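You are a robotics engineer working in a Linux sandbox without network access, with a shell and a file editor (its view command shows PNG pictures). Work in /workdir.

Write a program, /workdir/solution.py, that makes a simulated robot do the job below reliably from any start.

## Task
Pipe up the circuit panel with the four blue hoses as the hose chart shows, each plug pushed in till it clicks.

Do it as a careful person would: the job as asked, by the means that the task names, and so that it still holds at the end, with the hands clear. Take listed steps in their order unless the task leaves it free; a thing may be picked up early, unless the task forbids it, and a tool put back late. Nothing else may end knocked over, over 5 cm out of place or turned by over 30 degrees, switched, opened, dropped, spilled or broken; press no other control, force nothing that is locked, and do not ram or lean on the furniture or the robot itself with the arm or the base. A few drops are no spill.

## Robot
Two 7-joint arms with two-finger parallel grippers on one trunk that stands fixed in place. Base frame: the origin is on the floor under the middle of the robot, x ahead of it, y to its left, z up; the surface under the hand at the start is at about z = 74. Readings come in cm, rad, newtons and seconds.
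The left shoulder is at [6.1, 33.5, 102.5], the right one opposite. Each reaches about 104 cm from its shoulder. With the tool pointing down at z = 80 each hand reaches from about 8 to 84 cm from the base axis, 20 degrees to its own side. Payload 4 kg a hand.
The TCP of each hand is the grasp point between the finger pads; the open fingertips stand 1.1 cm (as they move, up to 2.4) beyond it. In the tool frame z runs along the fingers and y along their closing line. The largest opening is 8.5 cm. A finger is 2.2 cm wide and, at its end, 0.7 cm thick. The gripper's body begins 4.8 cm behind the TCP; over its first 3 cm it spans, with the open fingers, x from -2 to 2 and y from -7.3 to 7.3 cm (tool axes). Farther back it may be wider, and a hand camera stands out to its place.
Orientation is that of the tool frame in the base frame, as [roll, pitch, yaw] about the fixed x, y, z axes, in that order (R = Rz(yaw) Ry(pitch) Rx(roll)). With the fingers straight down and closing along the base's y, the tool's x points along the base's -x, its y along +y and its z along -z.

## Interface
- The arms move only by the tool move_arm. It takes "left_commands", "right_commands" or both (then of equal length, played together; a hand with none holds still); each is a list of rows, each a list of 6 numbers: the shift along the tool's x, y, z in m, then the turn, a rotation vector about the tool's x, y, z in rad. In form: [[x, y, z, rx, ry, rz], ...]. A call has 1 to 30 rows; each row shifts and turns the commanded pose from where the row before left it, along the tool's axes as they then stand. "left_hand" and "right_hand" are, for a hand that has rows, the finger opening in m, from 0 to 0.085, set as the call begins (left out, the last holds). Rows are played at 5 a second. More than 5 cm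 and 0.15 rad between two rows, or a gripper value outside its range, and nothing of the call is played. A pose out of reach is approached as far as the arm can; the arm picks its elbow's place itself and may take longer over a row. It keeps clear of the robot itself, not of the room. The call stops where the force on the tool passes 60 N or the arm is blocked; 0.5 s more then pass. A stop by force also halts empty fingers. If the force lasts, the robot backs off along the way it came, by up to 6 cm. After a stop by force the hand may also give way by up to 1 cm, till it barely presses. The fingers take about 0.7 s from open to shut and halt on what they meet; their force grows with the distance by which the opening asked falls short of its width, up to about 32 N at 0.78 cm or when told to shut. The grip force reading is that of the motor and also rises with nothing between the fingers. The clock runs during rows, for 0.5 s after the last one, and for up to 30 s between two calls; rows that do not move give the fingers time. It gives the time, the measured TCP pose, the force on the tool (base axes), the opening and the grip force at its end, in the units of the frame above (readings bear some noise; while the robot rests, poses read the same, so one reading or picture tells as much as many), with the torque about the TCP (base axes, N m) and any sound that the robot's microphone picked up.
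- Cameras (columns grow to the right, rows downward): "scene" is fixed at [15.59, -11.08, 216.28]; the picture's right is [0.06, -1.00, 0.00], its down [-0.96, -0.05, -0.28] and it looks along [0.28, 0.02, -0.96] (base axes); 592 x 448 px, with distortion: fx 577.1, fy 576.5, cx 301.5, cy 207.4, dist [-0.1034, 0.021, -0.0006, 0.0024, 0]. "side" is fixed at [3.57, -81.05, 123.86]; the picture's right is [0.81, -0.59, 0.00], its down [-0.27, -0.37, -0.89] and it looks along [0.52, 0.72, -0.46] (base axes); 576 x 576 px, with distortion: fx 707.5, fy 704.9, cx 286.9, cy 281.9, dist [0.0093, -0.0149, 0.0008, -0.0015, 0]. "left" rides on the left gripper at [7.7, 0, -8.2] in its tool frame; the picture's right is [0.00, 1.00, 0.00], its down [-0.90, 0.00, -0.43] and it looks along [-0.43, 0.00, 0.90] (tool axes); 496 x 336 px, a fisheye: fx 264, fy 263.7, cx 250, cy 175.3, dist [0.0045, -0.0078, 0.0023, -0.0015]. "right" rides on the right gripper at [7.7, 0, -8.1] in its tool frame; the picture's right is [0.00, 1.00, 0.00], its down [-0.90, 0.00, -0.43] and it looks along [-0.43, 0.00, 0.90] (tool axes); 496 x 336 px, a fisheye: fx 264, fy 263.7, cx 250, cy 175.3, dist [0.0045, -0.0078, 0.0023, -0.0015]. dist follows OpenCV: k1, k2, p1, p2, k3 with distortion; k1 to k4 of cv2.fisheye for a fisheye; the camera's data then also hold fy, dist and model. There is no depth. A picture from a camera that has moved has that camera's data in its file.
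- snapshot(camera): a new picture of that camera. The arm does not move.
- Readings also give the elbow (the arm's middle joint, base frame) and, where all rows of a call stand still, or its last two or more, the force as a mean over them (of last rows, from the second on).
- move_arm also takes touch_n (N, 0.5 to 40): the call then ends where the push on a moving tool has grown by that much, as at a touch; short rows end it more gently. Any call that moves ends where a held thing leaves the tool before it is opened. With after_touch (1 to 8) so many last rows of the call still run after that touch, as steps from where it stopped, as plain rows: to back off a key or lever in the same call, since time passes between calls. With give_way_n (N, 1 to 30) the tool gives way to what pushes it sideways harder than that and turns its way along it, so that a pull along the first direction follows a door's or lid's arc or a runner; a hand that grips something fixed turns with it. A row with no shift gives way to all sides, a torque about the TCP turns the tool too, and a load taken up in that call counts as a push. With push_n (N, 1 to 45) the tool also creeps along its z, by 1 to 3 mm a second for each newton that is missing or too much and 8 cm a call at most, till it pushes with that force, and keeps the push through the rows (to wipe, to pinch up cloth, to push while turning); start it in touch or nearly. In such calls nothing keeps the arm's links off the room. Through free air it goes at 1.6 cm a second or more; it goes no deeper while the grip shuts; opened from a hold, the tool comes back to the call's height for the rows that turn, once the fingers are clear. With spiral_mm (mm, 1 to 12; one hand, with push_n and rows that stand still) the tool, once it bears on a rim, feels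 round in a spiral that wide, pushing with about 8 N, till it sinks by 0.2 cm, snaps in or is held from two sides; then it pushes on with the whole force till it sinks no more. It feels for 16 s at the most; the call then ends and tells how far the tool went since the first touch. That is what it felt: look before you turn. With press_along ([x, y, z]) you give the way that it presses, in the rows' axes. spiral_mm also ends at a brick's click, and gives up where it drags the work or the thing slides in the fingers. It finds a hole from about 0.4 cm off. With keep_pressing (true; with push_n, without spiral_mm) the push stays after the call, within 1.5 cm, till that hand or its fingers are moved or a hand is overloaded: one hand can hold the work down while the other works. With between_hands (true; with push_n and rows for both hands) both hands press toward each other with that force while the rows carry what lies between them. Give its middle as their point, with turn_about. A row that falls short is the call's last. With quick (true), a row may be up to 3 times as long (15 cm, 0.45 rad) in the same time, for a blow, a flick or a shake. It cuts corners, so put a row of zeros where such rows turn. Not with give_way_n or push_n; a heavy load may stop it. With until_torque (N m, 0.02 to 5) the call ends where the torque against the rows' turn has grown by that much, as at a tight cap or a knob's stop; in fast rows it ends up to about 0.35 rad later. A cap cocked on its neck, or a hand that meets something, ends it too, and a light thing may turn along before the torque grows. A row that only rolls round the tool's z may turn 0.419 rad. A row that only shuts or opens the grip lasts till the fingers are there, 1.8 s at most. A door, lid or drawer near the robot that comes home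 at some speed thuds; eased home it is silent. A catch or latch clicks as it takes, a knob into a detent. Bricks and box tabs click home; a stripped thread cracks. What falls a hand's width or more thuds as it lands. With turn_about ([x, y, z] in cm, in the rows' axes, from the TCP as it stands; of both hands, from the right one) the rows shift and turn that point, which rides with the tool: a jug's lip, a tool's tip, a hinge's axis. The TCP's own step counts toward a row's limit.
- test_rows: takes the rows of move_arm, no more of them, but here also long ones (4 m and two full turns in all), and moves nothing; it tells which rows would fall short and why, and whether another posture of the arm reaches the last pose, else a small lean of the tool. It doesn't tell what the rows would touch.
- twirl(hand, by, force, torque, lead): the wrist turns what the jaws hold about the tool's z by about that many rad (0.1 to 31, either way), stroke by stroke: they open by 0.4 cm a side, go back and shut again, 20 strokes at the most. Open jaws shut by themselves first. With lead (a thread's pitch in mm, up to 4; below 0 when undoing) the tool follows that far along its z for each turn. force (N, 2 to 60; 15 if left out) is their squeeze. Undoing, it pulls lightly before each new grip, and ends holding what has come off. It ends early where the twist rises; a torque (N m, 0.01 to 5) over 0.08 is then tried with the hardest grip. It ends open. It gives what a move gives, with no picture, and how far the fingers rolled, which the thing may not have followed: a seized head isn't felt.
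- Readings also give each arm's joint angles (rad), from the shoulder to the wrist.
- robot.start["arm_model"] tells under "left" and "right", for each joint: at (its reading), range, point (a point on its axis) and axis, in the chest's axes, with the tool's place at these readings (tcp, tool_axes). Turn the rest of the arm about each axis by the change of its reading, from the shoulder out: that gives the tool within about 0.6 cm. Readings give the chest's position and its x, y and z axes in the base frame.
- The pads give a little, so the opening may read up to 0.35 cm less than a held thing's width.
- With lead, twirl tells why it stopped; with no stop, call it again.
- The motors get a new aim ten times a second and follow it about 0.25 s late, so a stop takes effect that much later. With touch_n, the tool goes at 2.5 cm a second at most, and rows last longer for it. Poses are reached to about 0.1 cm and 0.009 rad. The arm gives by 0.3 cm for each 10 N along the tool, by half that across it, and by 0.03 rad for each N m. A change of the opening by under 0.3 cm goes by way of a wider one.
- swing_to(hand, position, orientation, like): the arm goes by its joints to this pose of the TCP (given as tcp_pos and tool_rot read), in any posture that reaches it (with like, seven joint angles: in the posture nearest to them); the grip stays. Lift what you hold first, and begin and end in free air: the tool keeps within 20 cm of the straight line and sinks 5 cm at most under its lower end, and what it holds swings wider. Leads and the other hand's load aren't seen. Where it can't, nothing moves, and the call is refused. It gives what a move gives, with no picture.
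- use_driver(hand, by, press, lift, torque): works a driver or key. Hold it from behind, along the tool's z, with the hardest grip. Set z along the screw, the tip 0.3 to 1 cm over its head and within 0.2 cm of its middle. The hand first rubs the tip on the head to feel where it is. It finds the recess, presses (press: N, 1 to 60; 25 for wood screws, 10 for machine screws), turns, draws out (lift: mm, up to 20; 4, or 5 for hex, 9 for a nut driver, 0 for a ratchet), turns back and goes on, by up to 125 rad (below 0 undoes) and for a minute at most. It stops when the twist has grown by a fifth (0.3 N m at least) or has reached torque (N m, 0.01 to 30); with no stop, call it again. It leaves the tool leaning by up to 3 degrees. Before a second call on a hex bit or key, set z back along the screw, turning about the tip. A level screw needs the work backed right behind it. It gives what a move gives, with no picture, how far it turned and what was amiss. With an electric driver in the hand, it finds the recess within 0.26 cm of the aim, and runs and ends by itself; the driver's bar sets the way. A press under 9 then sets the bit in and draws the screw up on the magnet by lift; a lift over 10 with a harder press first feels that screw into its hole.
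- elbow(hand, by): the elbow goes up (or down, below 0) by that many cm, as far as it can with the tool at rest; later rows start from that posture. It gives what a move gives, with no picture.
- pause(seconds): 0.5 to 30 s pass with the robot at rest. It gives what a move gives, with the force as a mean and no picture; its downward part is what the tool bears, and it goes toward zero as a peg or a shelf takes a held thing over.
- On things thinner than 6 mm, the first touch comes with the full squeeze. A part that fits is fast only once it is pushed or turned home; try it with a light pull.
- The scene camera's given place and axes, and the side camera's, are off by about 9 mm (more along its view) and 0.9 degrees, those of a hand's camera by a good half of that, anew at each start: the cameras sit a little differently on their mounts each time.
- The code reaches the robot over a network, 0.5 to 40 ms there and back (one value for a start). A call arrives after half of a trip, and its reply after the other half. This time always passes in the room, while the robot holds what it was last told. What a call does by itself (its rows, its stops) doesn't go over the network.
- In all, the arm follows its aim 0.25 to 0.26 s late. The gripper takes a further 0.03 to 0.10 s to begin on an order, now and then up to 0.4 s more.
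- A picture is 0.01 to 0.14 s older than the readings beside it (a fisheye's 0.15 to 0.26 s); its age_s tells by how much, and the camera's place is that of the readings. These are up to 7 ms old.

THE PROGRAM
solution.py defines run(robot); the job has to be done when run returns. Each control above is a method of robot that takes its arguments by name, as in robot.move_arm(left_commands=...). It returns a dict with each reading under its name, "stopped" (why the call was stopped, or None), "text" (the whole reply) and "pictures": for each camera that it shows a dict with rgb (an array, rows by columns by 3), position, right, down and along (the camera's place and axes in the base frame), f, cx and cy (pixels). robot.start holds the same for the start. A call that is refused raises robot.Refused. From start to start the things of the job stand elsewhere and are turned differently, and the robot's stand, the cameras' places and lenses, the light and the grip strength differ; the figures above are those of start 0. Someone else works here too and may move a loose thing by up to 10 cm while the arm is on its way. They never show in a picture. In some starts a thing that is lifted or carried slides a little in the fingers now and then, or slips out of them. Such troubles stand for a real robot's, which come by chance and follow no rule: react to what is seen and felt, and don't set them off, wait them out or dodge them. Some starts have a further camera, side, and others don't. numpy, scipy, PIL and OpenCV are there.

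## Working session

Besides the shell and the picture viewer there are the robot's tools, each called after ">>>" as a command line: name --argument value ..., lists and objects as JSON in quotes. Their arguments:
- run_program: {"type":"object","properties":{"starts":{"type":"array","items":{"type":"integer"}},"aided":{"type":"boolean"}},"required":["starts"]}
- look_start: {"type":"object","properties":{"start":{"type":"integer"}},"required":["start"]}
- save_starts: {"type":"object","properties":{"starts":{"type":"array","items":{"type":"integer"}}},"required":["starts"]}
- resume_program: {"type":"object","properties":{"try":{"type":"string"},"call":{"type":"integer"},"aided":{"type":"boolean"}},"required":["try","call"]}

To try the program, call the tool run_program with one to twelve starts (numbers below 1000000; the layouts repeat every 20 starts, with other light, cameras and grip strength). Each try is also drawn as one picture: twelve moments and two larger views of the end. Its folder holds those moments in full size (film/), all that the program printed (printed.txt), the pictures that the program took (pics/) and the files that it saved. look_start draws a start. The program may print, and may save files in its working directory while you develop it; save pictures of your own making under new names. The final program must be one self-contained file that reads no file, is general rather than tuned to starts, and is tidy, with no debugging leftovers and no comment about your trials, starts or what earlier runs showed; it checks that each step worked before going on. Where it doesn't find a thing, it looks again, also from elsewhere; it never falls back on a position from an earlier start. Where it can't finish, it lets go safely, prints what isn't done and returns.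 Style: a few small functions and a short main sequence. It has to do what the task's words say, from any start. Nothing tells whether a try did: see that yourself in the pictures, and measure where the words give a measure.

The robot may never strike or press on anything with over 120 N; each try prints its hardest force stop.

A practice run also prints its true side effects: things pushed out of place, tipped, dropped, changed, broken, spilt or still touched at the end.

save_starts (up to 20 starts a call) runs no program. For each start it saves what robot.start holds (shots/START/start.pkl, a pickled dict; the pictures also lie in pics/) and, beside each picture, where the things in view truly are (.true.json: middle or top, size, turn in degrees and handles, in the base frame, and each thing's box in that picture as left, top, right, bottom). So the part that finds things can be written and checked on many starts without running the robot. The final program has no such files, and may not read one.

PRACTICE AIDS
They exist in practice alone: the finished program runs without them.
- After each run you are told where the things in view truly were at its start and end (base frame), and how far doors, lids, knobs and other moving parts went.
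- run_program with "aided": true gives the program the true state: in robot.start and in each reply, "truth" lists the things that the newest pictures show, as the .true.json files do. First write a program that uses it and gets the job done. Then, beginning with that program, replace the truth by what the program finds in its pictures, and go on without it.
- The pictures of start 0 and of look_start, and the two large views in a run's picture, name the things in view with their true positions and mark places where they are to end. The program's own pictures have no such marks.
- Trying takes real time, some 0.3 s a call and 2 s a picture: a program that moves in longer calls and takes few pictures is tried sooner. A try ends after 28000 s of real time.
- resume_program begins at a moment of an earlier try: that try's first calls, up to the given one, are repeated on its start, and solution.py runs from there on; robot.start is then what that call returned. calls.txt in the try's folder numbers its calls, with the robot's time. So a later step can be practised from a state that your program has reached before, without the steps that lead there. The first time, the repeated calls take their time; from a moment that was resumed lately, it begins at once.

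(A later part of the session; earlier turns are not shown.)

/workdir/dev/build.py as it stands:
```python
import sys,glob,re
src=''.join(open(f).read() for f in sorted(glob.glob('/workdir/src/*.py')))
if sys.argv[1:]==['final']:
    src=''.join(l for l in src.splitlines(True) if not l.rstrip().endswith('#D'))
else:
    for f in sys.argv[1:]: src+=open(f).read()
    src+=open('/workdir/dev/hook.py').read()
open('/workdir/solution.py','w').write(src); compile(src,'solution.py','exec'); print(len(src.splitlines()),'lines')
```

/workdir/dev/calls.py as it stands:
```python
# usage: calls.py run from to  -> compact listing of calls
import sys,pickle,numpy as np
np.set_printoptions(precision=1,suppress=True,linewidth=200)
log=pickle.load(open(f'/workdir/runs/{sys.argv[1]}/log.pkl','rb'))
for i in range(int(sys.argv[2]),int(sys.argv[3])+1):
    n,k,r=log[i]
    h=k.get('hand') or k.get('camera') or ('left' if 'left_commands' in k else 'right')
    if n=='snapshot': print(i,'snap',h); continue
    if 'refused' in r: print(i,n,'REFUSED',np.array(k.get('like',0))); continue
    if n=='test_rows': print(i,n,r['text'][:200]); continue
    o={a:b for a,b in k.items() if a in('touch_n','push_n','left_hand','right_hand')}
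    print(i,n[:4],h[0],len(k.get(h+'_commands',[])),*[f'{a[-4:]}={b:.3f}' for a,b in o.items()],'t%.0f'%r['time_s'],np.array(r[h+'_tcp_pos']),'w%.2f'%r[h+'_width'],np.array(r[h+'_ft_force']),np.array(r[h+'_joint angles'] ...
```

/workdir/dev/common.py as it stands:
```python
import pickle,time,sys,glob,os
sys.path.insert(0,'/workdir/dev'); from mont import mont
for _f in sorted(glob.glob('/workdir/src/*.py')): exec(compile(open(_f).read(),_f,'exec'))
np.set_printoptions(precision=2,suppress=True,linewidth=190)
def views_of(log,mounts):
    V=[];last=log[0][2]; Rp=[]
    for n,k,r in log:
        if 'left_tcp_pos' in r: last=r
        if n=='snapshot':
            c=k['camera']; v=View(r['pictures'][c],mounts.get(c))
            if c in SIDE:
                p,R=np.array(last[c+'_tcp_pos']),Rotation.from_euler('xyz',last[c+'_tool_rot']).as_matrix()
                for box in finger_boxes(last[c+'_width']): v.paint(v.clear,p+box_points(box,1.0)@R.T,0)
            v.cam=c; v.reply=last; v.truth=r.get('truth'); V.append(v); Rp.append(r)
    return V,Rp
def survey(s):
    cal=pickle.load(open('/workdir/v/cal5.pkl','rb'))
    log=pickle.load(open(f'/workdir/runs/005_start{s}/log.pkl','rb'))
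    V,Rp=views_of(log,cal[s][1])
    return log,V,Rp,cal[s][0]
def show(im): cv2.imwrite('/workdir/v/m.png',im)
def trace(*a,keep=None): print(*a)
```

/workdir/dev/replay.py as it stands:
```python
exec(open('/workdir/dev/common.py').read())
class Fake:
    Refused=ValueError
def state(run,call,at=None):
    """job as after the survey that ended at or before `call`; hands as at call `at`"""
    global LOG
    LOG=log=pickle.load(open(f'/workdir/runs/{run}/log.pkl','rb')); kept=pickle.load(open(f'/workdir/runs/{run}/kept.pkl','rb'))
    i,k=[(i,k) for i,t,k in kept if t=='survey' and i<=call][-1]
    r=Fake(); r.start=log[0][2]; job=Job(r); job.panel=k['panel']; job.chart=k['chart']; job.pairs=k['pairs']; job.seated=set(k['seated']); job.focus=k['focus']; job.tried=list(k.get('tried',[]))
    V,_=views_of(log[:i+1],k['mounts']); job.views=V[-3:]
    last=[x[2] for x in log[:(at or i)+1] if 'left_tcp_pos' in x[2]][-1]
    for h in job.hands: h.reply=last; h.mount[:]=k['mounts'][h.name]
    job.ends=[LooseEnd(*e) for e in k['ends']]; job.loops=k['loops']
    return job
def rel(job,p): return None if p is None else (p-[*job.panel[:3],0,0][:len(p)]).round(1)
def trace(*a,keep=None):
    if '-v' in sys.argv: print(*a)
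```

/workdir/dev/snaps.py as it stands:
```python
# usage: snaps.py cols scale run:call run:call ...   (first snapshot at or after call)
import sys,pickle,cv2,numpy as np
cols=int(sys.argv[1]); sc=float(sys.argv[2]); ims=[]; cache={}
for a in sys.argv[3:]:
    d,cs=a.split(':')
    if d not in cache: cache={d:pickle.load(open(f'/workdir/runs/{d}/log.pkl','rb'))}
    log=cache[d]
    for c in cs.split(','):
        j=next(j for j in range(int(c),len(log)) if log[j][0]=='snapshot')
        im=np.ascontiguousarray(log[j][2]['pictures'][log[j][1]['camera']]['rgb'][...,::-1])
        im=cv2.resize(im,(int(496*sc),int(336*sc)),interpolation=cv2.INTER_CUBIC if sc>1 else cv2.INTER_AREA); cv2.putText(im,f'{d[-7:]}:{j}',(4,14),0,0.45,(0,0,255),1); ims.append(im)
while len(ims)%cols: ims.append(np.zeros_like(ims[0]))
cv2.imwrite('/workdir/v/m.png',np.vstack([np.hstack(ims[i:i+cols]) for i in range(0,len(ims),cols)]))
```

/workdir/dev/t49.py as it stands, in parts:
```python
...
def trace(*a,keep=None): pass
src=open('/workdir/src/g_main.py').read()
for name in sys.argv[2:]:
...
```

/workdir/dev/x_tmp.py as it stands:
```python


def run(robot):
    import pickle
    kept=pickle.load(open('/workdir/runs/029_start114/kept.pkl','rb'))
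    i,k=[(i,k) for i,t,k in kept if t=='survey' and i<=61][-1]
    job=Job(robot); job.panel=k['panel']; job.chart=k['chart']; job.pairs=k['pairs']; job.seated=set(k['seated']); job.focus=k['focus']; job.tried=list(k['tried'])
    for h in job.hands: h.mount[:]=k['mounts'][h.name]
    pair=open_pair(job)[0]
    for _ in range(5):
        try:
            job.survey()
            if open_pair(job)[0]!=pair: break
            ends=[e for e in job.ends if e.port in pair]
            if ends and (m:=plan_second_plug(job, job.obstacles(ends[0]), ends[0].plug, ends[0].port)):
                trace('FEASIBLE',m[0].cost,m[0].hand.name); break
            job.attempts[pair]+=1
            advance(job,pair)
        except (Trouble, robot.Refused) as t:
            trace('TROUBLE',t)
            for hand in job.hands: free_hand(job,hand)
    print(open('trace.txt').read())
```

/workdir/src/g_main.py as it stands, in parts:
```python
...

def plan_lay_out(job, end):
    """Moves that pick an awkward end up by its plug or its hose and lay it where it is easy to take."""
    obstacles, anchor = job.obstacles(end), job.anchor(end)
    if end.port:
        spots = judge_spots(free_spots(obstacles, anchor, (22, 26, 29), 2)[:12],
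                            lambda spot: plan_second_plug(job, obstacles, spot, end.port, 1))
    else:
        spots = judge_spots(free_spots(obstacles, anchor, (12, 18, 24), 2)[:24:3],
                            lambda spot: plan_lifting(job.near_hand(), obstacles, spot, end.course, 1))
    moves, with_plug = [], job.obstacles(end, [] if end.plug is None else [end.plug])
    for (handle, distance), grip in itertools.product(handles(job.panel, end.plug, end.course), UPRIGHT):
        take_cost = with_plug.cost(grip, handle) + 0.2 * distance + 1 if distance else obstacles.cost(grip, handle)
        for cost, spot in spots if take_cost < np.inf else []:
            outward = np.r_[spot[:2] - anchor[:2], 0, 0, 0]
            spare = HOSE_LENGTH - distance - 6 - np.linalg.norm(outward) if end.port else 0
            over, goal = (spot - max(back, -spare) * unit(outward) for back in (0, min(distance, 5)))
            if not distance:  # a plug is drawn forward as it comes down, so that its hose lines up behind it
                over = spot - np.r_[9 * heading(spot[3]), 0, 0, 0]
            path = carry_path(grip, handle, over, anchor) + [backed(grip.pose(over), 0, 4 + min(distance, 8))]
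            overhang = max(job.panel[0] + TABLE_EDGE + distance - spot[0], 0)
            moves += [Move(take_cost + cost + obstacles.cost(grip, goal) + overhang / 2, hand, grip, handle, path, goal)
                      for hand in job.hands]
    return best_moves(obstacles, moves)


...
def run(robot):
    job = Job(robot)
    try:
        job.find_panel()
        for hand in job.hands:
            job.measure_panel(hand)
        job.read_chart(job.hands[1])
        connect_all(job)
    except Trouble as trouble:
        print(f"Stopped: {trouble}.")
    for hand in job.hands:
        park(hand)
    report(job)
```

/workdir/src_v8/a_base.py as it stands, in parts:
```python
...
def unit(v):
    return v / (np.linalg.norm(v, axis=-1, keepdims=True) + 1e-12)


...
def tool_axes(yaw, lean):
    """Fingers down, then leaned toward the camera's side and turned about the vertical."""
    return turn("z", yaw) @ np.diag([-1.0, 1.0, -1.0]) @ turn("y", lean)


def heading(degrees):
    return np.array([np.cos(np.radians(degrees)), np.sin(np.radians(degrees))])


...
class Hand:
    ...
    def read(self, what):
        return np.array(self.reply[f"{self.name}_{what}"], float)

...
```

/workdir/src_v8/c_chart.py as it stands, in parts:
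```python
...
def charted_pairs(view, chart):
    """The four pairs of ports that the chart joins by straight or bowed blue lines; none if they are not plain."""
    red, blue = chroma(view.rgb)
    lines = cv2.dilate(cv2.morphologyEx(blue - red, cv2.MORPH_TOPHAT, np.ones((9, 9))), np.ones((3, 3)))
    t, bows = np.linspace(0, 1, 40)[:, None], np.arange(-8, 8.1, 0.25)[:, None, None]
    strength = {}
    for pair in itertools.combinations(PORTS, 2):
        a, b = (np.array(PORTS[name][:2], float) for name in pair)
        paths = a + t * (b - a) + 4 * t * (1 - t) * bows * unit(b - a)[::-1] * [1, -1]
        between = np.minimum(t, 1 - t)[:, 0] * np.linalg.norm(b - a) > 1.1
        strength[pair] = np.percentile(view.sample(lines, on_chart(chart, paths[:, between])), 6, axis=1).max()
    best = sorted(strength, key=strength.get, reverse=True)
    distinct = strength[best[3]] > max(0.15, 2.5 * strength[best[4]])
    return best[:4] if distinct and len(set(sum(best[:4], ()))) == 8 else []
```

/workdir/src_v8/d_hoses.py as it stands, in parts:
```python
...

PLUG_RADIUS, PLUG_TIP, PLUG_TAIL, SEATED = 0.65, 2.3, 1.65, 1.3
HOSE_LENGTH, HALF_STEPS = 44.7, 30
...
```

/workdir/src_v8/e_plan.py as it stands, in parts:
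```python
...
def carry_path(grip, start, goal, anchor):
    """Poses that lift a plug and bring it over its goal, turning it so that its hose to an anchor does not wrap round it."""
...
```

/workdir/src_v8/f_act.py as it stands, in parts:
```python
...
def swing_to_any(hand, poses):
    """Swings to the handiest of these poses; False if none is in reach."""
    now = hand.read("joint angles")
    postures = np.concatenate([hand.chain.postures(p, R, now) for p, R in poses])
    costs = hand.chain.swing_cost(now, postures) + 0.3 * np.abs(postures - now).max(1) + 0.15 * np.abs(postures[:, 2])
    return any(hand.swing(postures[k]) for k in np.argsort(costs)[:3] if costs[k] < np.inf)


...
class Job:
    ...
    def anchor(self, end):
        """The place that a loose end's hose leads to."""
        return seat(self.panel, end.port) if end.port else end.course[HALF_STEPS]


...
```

```bash
cd /workdir; grep " survey " runs/027_start68/trace.txt | cut -c1-90 | sed -n 2,6p; for r in 011_start28 011_start27 011_start31; do grep -E " survey | lay out " runs/$r/trace.txt | cut -c1-110 | grep -B1 "lay out" | head -6; done; python dev/mkx.py 027_start68 139 4
```

```text
#61 t=178 r=358 survey right 1 [5, -32, 286, 0]B [-8, -37, 177, 0]1 [-9, -42, 176, 0]1 [-1
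#97 t=274 r=560 survey right 1 [-9, -22, -10, 0]B [-8, -37, 176, 0]1 [-8, -42, 176, 0]1 [-
#118 t=359 r=701 survey right 1 [-8, -37, 176, 0]0 [-1, -31, 345, 0]B [-9, -42, 176, 0]0 [
#139 t=442 r=831 survey right 1 [-3, -31, 335, 0]B [-8, -37, 176, 0]1 [-8, -42, 176, 0]1 [
#160 t=525 r=963 survey right 1 [-8, -37, 177, 0]0 [-9, -42, 176, 0]0 [-11, -32, 300, 0]B 
#58 t=187 r=277 survey right 1 [-2, -41, 281, 0]IN [5, -33, 181, 0]1 [5, -29, 182, 0]1 [-1, 30, 191, 0]3
#60 t=205 r=301 lay out right 2.72 [ -1.6  -41.18   0.65 281.08   0.  ] [  0.99 -41.98   0.65 272.     0.  ] T
--
#185 t=559 r=769 survey left 5 [0, 25, 194, 0]0 [-1, 30, 195, 0]0 [6, 33, 116, 0]REAR
#187 t=568 r=776 lay out left 9.79 [ 16.68  19.25   1.8  155.16   0.  ] [ 11.73  23.93   0.65 128.     0.  ] F
--
#58 t=163 r=230 survey right 1 [9, -38, -5, 0]IN [-2, -32, 192, 0]1 [-2, -27, 123, -54]2 [3, 26, 218, 23]3
#60 t=177 r=246 lay out right 1.88 [  8.99 -38.49   0.65  -5.1    0.  ] [  4.41 -38.6    0.65 280.     0.  ] T
#77 t=226 r=315 survey right 1 [9, -41, -3, 0]IN [-3, -27, 192, 0]1 [-2, -32, 191, 0]1 [3, 27, 162, -5]3
#79 t=240 r=332 lay out right 1.84 [  8.72 -40.9    0.65  -2.83   0.  ] [  0.8  -38.98   0.65 272.     0.  ] T
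#96 t=290 r=407 survey right 1 [2, -39, 339, -1]IN [-3, -27, 192, 0]1 [-1, -32, 327, -55]2 [3, 28, 169, 0]3
#98 t=306 r=434 lay out right 2.01 [  2.02 -39.43   0.93 339.38  -1.01] [  7.93 -37.73   0.65 288.     0.  ] T
#58 t=150 r=225 survey right 1 [-7, -42, 188, 0]0 [-6, -47, 188, 0]0 [5, -46, 295, -4]IN
#60 t=161 r=237 lay out right 4.57 [  1.66 -38.71   0.55 -65.39   0.  ] [  9.3  -31.87   0.65 296.     0.  ] F
--
#90 t=260 r=367 survey right 1 [-7, -42, 187, 0]0 [-6, -47, 188, 0]0 [-10, 26, 173, 0]2 ?[8, -27]IN
#92 t=276 r=384 lay out right 5.4 [  8.79 -27.13   3.26 165.65   0.  ] [ -5.08 -33.73   0.65 256.     0.  ] Fa
#106 t=308 r=416 survey right 1 [-7, -42, 188, 0]0 [-6, -47, 188, 0]0 ?[8, -27]IN
1389 lines
```

>>> resume_program --try "027_start68" --call 139

```text
start 68: the program ran to its end; ended at 722 s after 70 calls; force stops 0; side effects: none; picture: runs/031_start68/film.png
truly, at the start (base frame, cm): air hose middle [52.1, 49.9, 74.3]; hose plug middle [38.9, 49.0, 74.6], turned -75.0 degrees; hose plug middle [40.2, 44.3, 74.6], turned -75.0 degrees; air hose middle [48.9, 38.9, 74.3]; hose plug middle [35.8, 38.0, 74.6], turned -75.0 degrees; hose plug middle [37.1, 33.3, 74.6], turned -75.0 degrees; air hose middle [54.9, -23.2, 74.3]; hose plug middle [42.0, -20.4, 74.6], turned -88.0 degrees; hose plug middle [42.1, -25.2, 74.6], turned -88.0 degrees; air hose middle [41.1, -32.4, 74.3]; hose plug middle [28.3, -29.1, 74.6], turned -94.0 degrees; hose plug middle [28.0, -33.9, 74.6], turned -94.0 degrees; hose chart middle [67.1, -0.5, 87.3], turned -101.0 degrees
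truly, at the end (base frame, cm): air hose middle [52.1, 49.9, 74.3]; hose plug middle [38.9, 49.0, 74.6], turned -75.0 degrees; hose plug middle [40.2, 44.3, 74.6], turned -75.0 degrees; air hose middle [48.9, 38.9, 74.3]; hose plug middle [35.8, 38.0, 74.6], turned -75.0 degrees; hose plug middle [37.1, 33.3, 74.6], turned -75.0 degrees; air hose middle [39.3, -5.9, 77.6]; hose plug middle [34.8, -23.4, 74.8], turned 132.0 degrees; hose plug middle [37.1, 3.2, 81.1], turned 24.0 degrees; air hose middle [41.1, -32.3, 74.3]; hose plug middle [28.3, -29.1, 74.6], turned -94.0 degrees; hose plug middle [28.0, -33.9, 74.6], turned -94.0 degrees; hose chart middle [67.1, -0.5, 87.3], turned -101.0 degrees
#7 t=456 r=464 ratings {(0, 1): -0.11, (0, 2): 0.3, (0, 3): -0.13, (0, 4): -0.11, (0, 5): -0.12, (1, 2): -0.15, (1, 3): -0.13, (1, 5): 0.33, (2, 3): -0.11, (2, 4): -0.14, (2, 5): -0.13, (3, 4): 0.24}
#7 t=456 r=464 survey right 1 [-8, -37, 177, 0]0 [-3, -31, 334, 0]B [-8, -42, 176, 0]0 [-1, 30, 194, 0]3 [0, 25, 193, 0]3
#10 t=481 r=501 lay out left 1.78 [ -2.85 -30.98   0.65 334.45   0.  ] [-10.85 -31.89   0.65 248.     0.  ] True
#12 t=483 r=504 check [-0.1   0.04  0.    1.34  0.  ] 1.18
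#14 t=488 r=510 down [0.05 0.05 0.08] [-0.2  0.3  0.1]
#15 t=489 r=512 width 1.28 0.8
#16 t=490 r=514 width 1.28 17.1
#28 t=543 r=626 ratings {(0, 1): -0.1, (0, 2): 0.3, (0, 3): -0.12, (0, 4): -0.11, (0, 5): -0.1, (0, 6): -0.07, (1, 2): -0.13, (1, 3): -0.13, (1, 5): -0.14, (1, 6): 0.33, (2, 3): -0.11, (2, 4): -0.15, (2, 5): -0.14, (2, 6): -0.1, (3, 4): 0.07, (3, 5): 0.26, (4, 5): 0.1}
#28 t=543 r=627 survey right 1 [-8, -37, 176, 0]0 [-11, -31, 298, 0]B [-9, -42, 175, 0]0 [-1, 30, 196, 0]3 [4, 36, 197, 0]4 [0, 25, 194, 0]3
#31 t=570 r=661 lay out left 2.03 [-10.71 -31.49   0.65 298.25   0.  ] [ -7.   -33.14   0.65 216.     0.  ] True
#33 t=572 r=664 check [-0.1  -0.01  0.    0.47  0.  ] 1.08
#35 t=577 r=671 down [ 0.01 -0.14  0.06] [ 0.1 -0.2  0.2]
#36 t=578 r=672 width 1.21 0.4
#37 t=579 r=673 width 1.21 18.8
#49 t=634 r=770 ratings {(0, 1): -0.1, (0, 2): 0.31, (0, 3): -0.13, (0, 4): -0.05, (1, 2): -0.14, (1, 3): -0.13, (1, 4): 0.35, (2, 3): -0.12, (2, 4): -0.08}
#49 t=634 r=771 survey right 1 [-8, -37, 176, 0]0 [-6, -32, 318, 0]B [-9, -42, 176, 0]0 [-1, 30, 193, 0]3
#52 t=658 r=798 lay out left 2.56 [ -5.81 -31.73   0.65 318.3    0.  ] [ -2.7  -30.86   0.65 224.     0.  ] True
#54 t=660 r=800 check [-0.09 -0.01  0.   -0.21  0.  ] 1.15
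#56 t=665 r=806 down [-0.01  0.19 -0.05] [-0.1 -0.6 -0.3]
#57 t=666 r=807 width 1.29 0.7
#58 t=667 r=809 width 1.29 17.2
#70 t=722 r=906 ratings {(0, 1): -0.09, (0, 2): -0.12, (0, 3): -0.12, (0, 4): -0.14, (0, 5): 0.38, (1, 2): 0.3, (1, 3): -0.12, (1, 4): -0.11, (1, 5): -0.1, (2, 3): -0.12, (2, 4): -0.14, (2, 5): -0.14, (3, 4): 0.08}
#70 t=722 r=906 survey right 1 [-2, -31, 228, -15]B [-8, -37, 176, 0]1 [-9, -42, 177, 0]1 [-1, 30, 193, 0]3 [3, 36, 192, 0]3
#70 t=722 r=906 FEASIBLE 3.1 right

sim 722 real 906 cpu 50
```

```bash
cd /workdir; python dev/snaps.py 2 1.3 031_start68:5,26,47,68; python dev/calls.py 031_start68 16 24 | cut -c1-200
```

```text
16 move l 1 hand=0.000 t490 [ 34.2 -22.7  76.7] w1.28 [ 0.4  0.  -0.1]   
17 move l 28 ch_n=7.000 t511 [ 26.2 -23.8  78.3] w1.28 [ 0.1 -0.5  0. ]   
18 move l 4 ch_n=5.000 t512 [ 26.4 -23.6  76.7] w1.28 [ 0.1 -1.   1.7]   
19 move l 1 hand=0.042 t513 [ 26.4 -23.5  76.6] w4.16 [-0.9 -0.6  0.6]   
20 move l 9 t515 [ 26.3 -23.5  94.5] w4.16 [-0.4  0.9  0.1]   
21 swin l 0 t522 [ 22.  58. 112.] w4.16 [0.2 0.1 1. ]   
22 move r 1 hand=0.085 t522 [ 22. -58. 112.] w8.52 [-0.9 -0.3 -0.9]   
23 swin r 0 t530 [ 31.9  -3.3 104.6] w8.52 [ 0.1 -0.1 -0.4]   
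24 snap right
```

View /workdir/v/m.png

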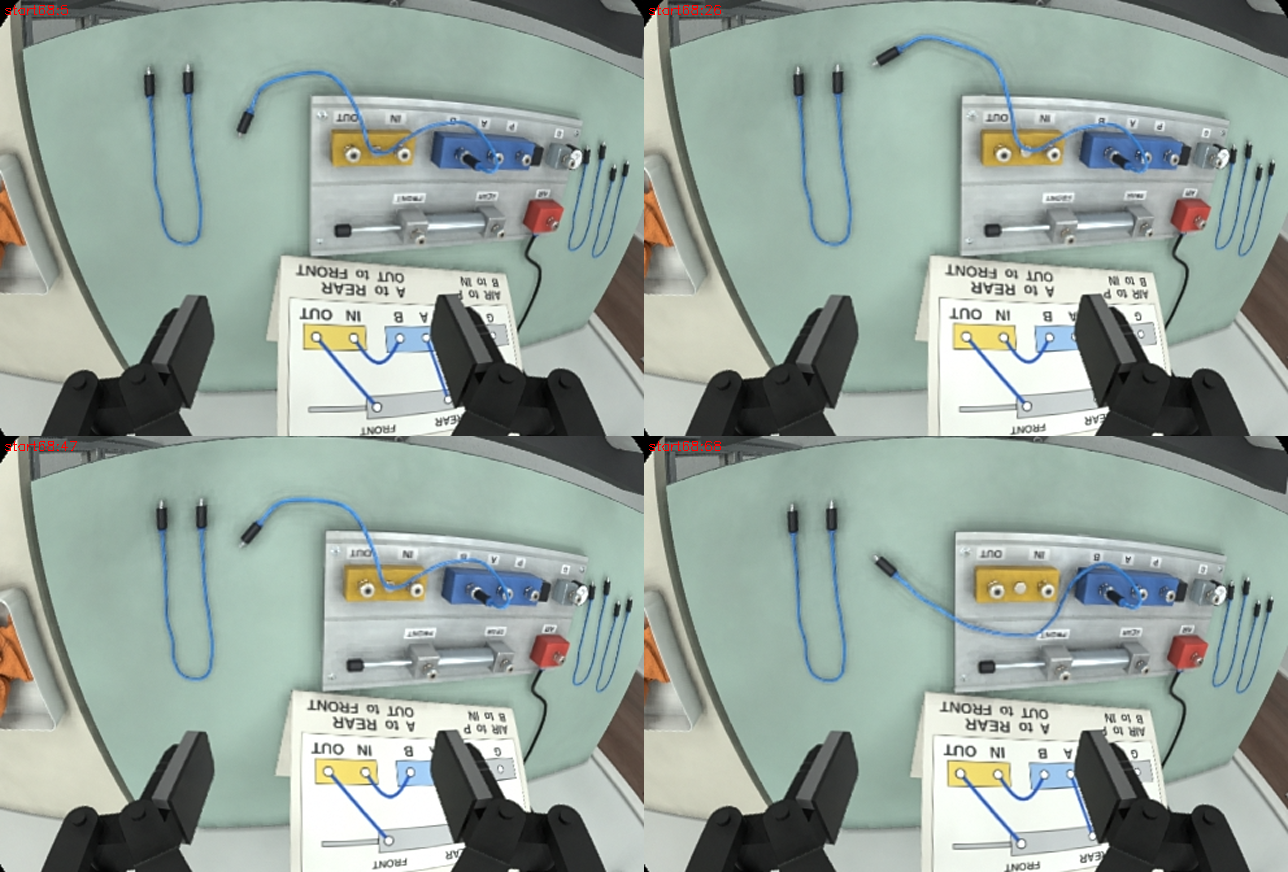

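```bash
cd /workdir; python - <<'E'
import glob,pickle,collections,re
c=collections.Counter(); where=collections.defaultdict(list)
for d in sorted(glob.glob('runs/0[12]*/trace.txt')):
    for l in open(d):
        for h in re.findall(r"heard: [^'\"]*",l): c[h]+=1; where[h].append(d.split('/')[1][:3]+'/'+d.split('/')[1][9:]+l.split()[0])
        m=re.search(r'TROUBLE (.*)',l)
        if m: c[m[1]]+=1; where[m[1]].append(d.split('/')[1][:3]+'/'+d.split('/')[1][9:]+l.split()[0])
for k,n in c.most_common(): print(n,k,where[k][-6:] if n<100 else '')
E
cat > dev/t62.py <<'E'
exec(open('/workdir/dev/replay.py').read())
job=state('029_start114',63); h=job.hands[0]
print(swing_to_any(h,[(np.array([200,0,100.]),tool_axes(0,0))]))
E
python dev/t62.py
```

```text
505 heard: snap 
36 no arm gets there ['011/59#2637', '011/59#2644', '011/59#2651', '011/59#2658', '011/59#2665', '027/94#197']
23 the fingers missed ['019/76#345', '019/76#361', '019/76#377', '019/76#393', '019/76#409', '019/76#425']
22 the plug was lost or caught on the way ['019/76#198', '027/68#88', '027/69#40', '027/69#58', '027/94#40', '029/119#331']
22 the plug does not click ['011/59#2257', '011/59#2329', '011/59#2402', '011/59#2555', '027/61#211', '027/68#399']
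14 heard: thud ['019/76#93', '019/76#162', '027/61#215', '027/69#58', '027/94#40', '029/119#331']
10 something lies under the fingers ['011/59#1337', '011/59#1662', '011/59#1681', '011/59#2064', '011/59#2189', '027/68#432']
7 the plug has turned too far ['011/27#126', '011/29#125', '011/37#69', '011/59#367', '011/59#1469', '011/59#2427']
3 heard: pop ['014/56#14', '019/76#89', '021/76#28']
3 the plug has turned too far in the fingers ['027/68#346', '027/69#111', '029/119#55']
2 the plug sits askew in the fingers ['010/39#209', '010/39#232']
1 heard: pop, pop ['012/56#243']
False
```

```bash
cd /workdir; python - <<'E'
p='src/g_main.py'; s=open(p).read()
old=s[s.index("            outward = np.r_[spot[:2] - anchor[:2], 0, 0, 0]"):s.index("            path = carry_path(grip, handle, over, anchor)")]
s=s.replace(old,"            over, goal = landing(spot, distance, anchor, end.port is not None)\n")
s=s.replace('''def plan_lay_out(job, end):''','''def landing(spot, distance, anchor, tethered):
    """Where a hand that holds a hose this far from its plug comes down and where it lets go, for the plug to lie on a spot.

    A plug in the fingers is drawn forward so that its hose lines up behind it; a dangling plug lands before its hose."""
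    if not distance:
        return spot - np.r_[9 * heading(spot[3]), 0, 0, 0], spot
    outward = np.r_[spot[:2] - anchor[:2], 0, 0, 0]
    spare = HOSE_LENGTH - distance - 6 - np.linalg.norm(outward) if tethered else 0
    return [spot - max(back, -spare) * unit(outward) for back in (0, min(distance, 5))]


def plan_lay_out(job, end):''')
s=s.replace('''    except Trouble as trouble:
        print(f"Stopped''','''    except (Trouble, robot.Refused) as trouble:
        print(f"Stopped''')
open(p,'w').write(s)
E
cat > dev/t63.py <<'E'
exec(open('/workdir/dev/replay.py').read())
import re
for d in sorted(glob.glob('/workdir/runs/'+sys.argv[1])):
    for l in open(d+'/trace.txt'):
        m=re.search(r'#(\d+).* lay out (\w+) ([\d.]+) \[(.*?)\] \[(.*?)\] True',l)
        if not m or (d.endswith('114') and 70<int(m[1])<300): continue
        job=state(os.path.basename(d),int(m[1])); at=np.array([float(x) for x in m[4].split()][:2])+job.panel[:2]
        e=min([e for e in job.ends if e.plug is not None],key=lambda e:np.linalg.norm(e.plug[:2]-at))
        mv=plan_lay_out(job,e)
        print(os.path.basename(d),m[1],e.port,'was',m[2],m[3],[round(float(x)) for x in m[5].split()],'now',[(x.hand.name,round(float(x.cost),1),rel(job,x.goal)[[0,1,3]].round().tolist(),x.plug is e.plug) for x in mv[:1]],flush=True)
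E
(python dev/t63.py '029_*' > v/a.txt 2>&1 &  python dev/t63.py '027_*' > v/b.txt 2>&1; wait); cat v/a.txt v/b.txt; python dev/t63.py '019_start[4579][2-58-9]'
```

```text
029_start114 63 IN was right 2.66 [1, -39, 1, 272, 0] now [('right', 2.7, [1.0, -39.0, 272.0], True)]
029_start114 389 A was right 2.2 [-10, 24, 1, 112, 0] now [('right', 2.2, [-10.0, 24.0, 112.0], True)]
029_start119 230 REAR was left 2.84 [8, 29, 1, 136, 0] now [('left', 2.8, [8.0, 29.0, 136.0], True)]
029_start119 249 REAR was left 4.42 [-4, 28, 1, 160, 0] now [('left', 4.4, [-4.0, 28.0, 160.0], True)]
027_start67 63 IN was right 2.69 [1, -39, 1, 272, 0] now [('right', 2.7, [1.0, -39.0, 272.0], True)]
027_start67 82 IN was right 2.83 [5, -39, 1, 280, 0] now [('right', 2.8, [4.0, -39.0, 280.0], True)]
027_start68 100 B was left 1.64 [-3, -34, 1, 224, 0] now [('left', 1.6, [-3.0, -34.0, 224.0], True)]
027_start68 121 B was left 1.43 [-3, -31, 1, 304, 0] now [('left', 1.5, [-3.0, -31.0, 304.0], True)]
027_start68 142 B was left 1.78 [-11, -32, 1, 248, 0] now [('left', 1.8, [-11.0, -32.0, 248.0], True)]
027_start68 163 B was left 2.04 [-7, -33, 1, 216, 0] now [('left', 2.0, [-7.0, -33.0, 216.0], True)]
027_start68 184 B was left 2.56 [-3, -31, 1, 224, 0] now [('left', 2.6, [-3.0, -31.0, 224.0], True)]
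027_start68 205 B was left 2.69 [1, -34, 1, 232, 0] now [('left', 2.7, [1.0, -34.0, 232.0], True)]
027_start68 225 B was right 2.87 [11, -28, 1, 296, 0] now [('right', 3.3, [9.0, -33.0, 288.0], True)]
027_start68 428 None was left 8.14 [4, 26, 1, 288, 0] now [('left', 8.1, [4.0, 26.0, 288.0], True)]
027_start68 443 None was left 6.36 [8, 32, 1, 112, 0] now [('left', 6.4, [8.0, 32.0, 112.0], True)]
027_start71 64 B was right 1.83 [1, -34, 1, 232, 0] now [('right', 1.8, [1.0, -34.0, 232.0], True)]
027_start77 63 IN was right 2.83 [8, -38, 1, 288, 0] now [('right', 2.8, [8.0, -38.0, 288.0], True)]
019_start74 200 REAR was left 3.34 [-12, 15, 1, 112, 0] now [('left', 3.3, [-12.0, 16.0, 112.0], True)]
```

```bash
cd /workdir; python dev/build.py final; python -m pyflakes solution.py 2>&1 | head; grep -n "trace\|began\|#D\|open(\|pickle\|print(" solution.py; awk 'length>140{print FILENAME": "FNR": "length}' solution.py; python - <<'E'
import ast,collections,re
src=open('/workdir/solution.py').read(); t=ast.parse(src)
words=collections.Counter(re.findall(r'\w+',src))
names=[n.name for n in ast.walk(t) if isinstance(n,(ast.FunctionDef,ast.ClassDef))]+[x.id for n in t.body if isinstance(n,ast.Assign) for tg in n.targets for x in ast.walk(tg) if isinstance(x,ast.Name)]
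print('unused',[n for n in names if words[n]<2])
for f in ast.walk(t):
    if isinstance(f,ast.FunctionDef):
        st={n.id for n in ast.walk(f) if isinstance(n,ast.Name) and isinstance(n.ctx,ast.Store)}|{a.arg for a in f.args.args}
        ld={n.id for n in ast.walk(f) if isinstance(n,ast.Name) and isinstance(n.ctx,ast.Load)}
        u=[x for x in st-ld if not x.startswith('_') and x!='self']
        if u: print(f.name,u)
        if f.end_lineno-f.lineno>22: print('long',f.name,f.end_lineno-f.lineno)
E
grep -n "#" solution.py | grep -v "^[0-9]*:# ---"
```

```text
1321 lines
python3.13: No module named pyflakes
3:The hand cameras measure the panel, read the chart and trace the hoses. For each pair of ports a hand lifts a hose
519:        retraced = np.linalg.norm((paths[keep // len(bends), :-3] - points[keep, None]) * [1, 1, 0.25], axis=2) < 0.65
520:        totals[keep] -= 0.5 * retraced.any(1)
1304:        print(" to ".join(pair), f"is NOT done: no plug in {' and '.join(empty)}." if empty else "is done.")
1306:        print("No hose is plugged in.")
1318:        print(f"Stopped: {trouble}.")
unused ['run', 'PLUG_TIP']
233:        self.load = None  # while it holds a hose: the grip, and where the hose's other end is
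289:# Panel axes: origin on the table under port A, x toward the chart, y toward the gauge.
297:         "screw": (0, -16, 0.7, 0.7, 4.8)}  # middle, half sizes, height
384:# It leans back on its stand and shows the panel a little smaller. Its place is (x, y, yaw) of its lower edge.
431:# A plug's place is (x, y, z, yaw, pitch): the middle of its black body and the way its tip points.
588:# A plug is taken with the fingers slanted over its hose, so that it stands upright when they slant the other way.
592:# Where a hose can catch on the hand: camera, knuckles, socket, corners of the wrist plate.
680:# A move begins in `posture`, takes `plug` unless it is held already, and follows `path` to over `goal`, if there is one.
828:# plug: None if only the hose is seen; port: where the hose's other plug is seated, or None; hose: a number for both its ends
840:        self.focus = None  # where the next loose plug is expected
1105:EASY = 3.0  # the most that may speak against taking a plug as it lies
1106:TABLE_EDGE = -14  # in panel axes; a plug that dangles from a hand should come down before it
1217:    hand.pause(5)  # till the hose hangs still
```

```bash
cd /workdir; sed -i 's/^PLUG_RADIUS, PLUG_TIP, PLUG_TAIL, SEATED = 0.65, 2.3, 1.65, 1.3/PLUG_RADIUS, PLUG_TAIL, SEATED = 0.65, 1.65, 1.3/' src/d_hoses.py; sed -i 's/        between = np.minimum(t, 1 - t)/        inner = np.minimum(t, 1 - t)/; s/paths\[:, between\]/paths[:, inner]/' src/c_chart.py; grep -n "inner" src/c_chart.py; python dev/build.py final; python -c "import solution"; rm -rf src_v9; cp -r src src_v9; cp solution.py final_v9.py
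```

```text
43:        inner = np.minimum(t, 1 - t)[:, 0] * np.linalg.norm(b - a) > 1.1
44:        strength[pair] = np.percentile(view.sample(lines, on_chart(chart, paths[:, inner])), 6, axis=1).max()
1321 lines
```

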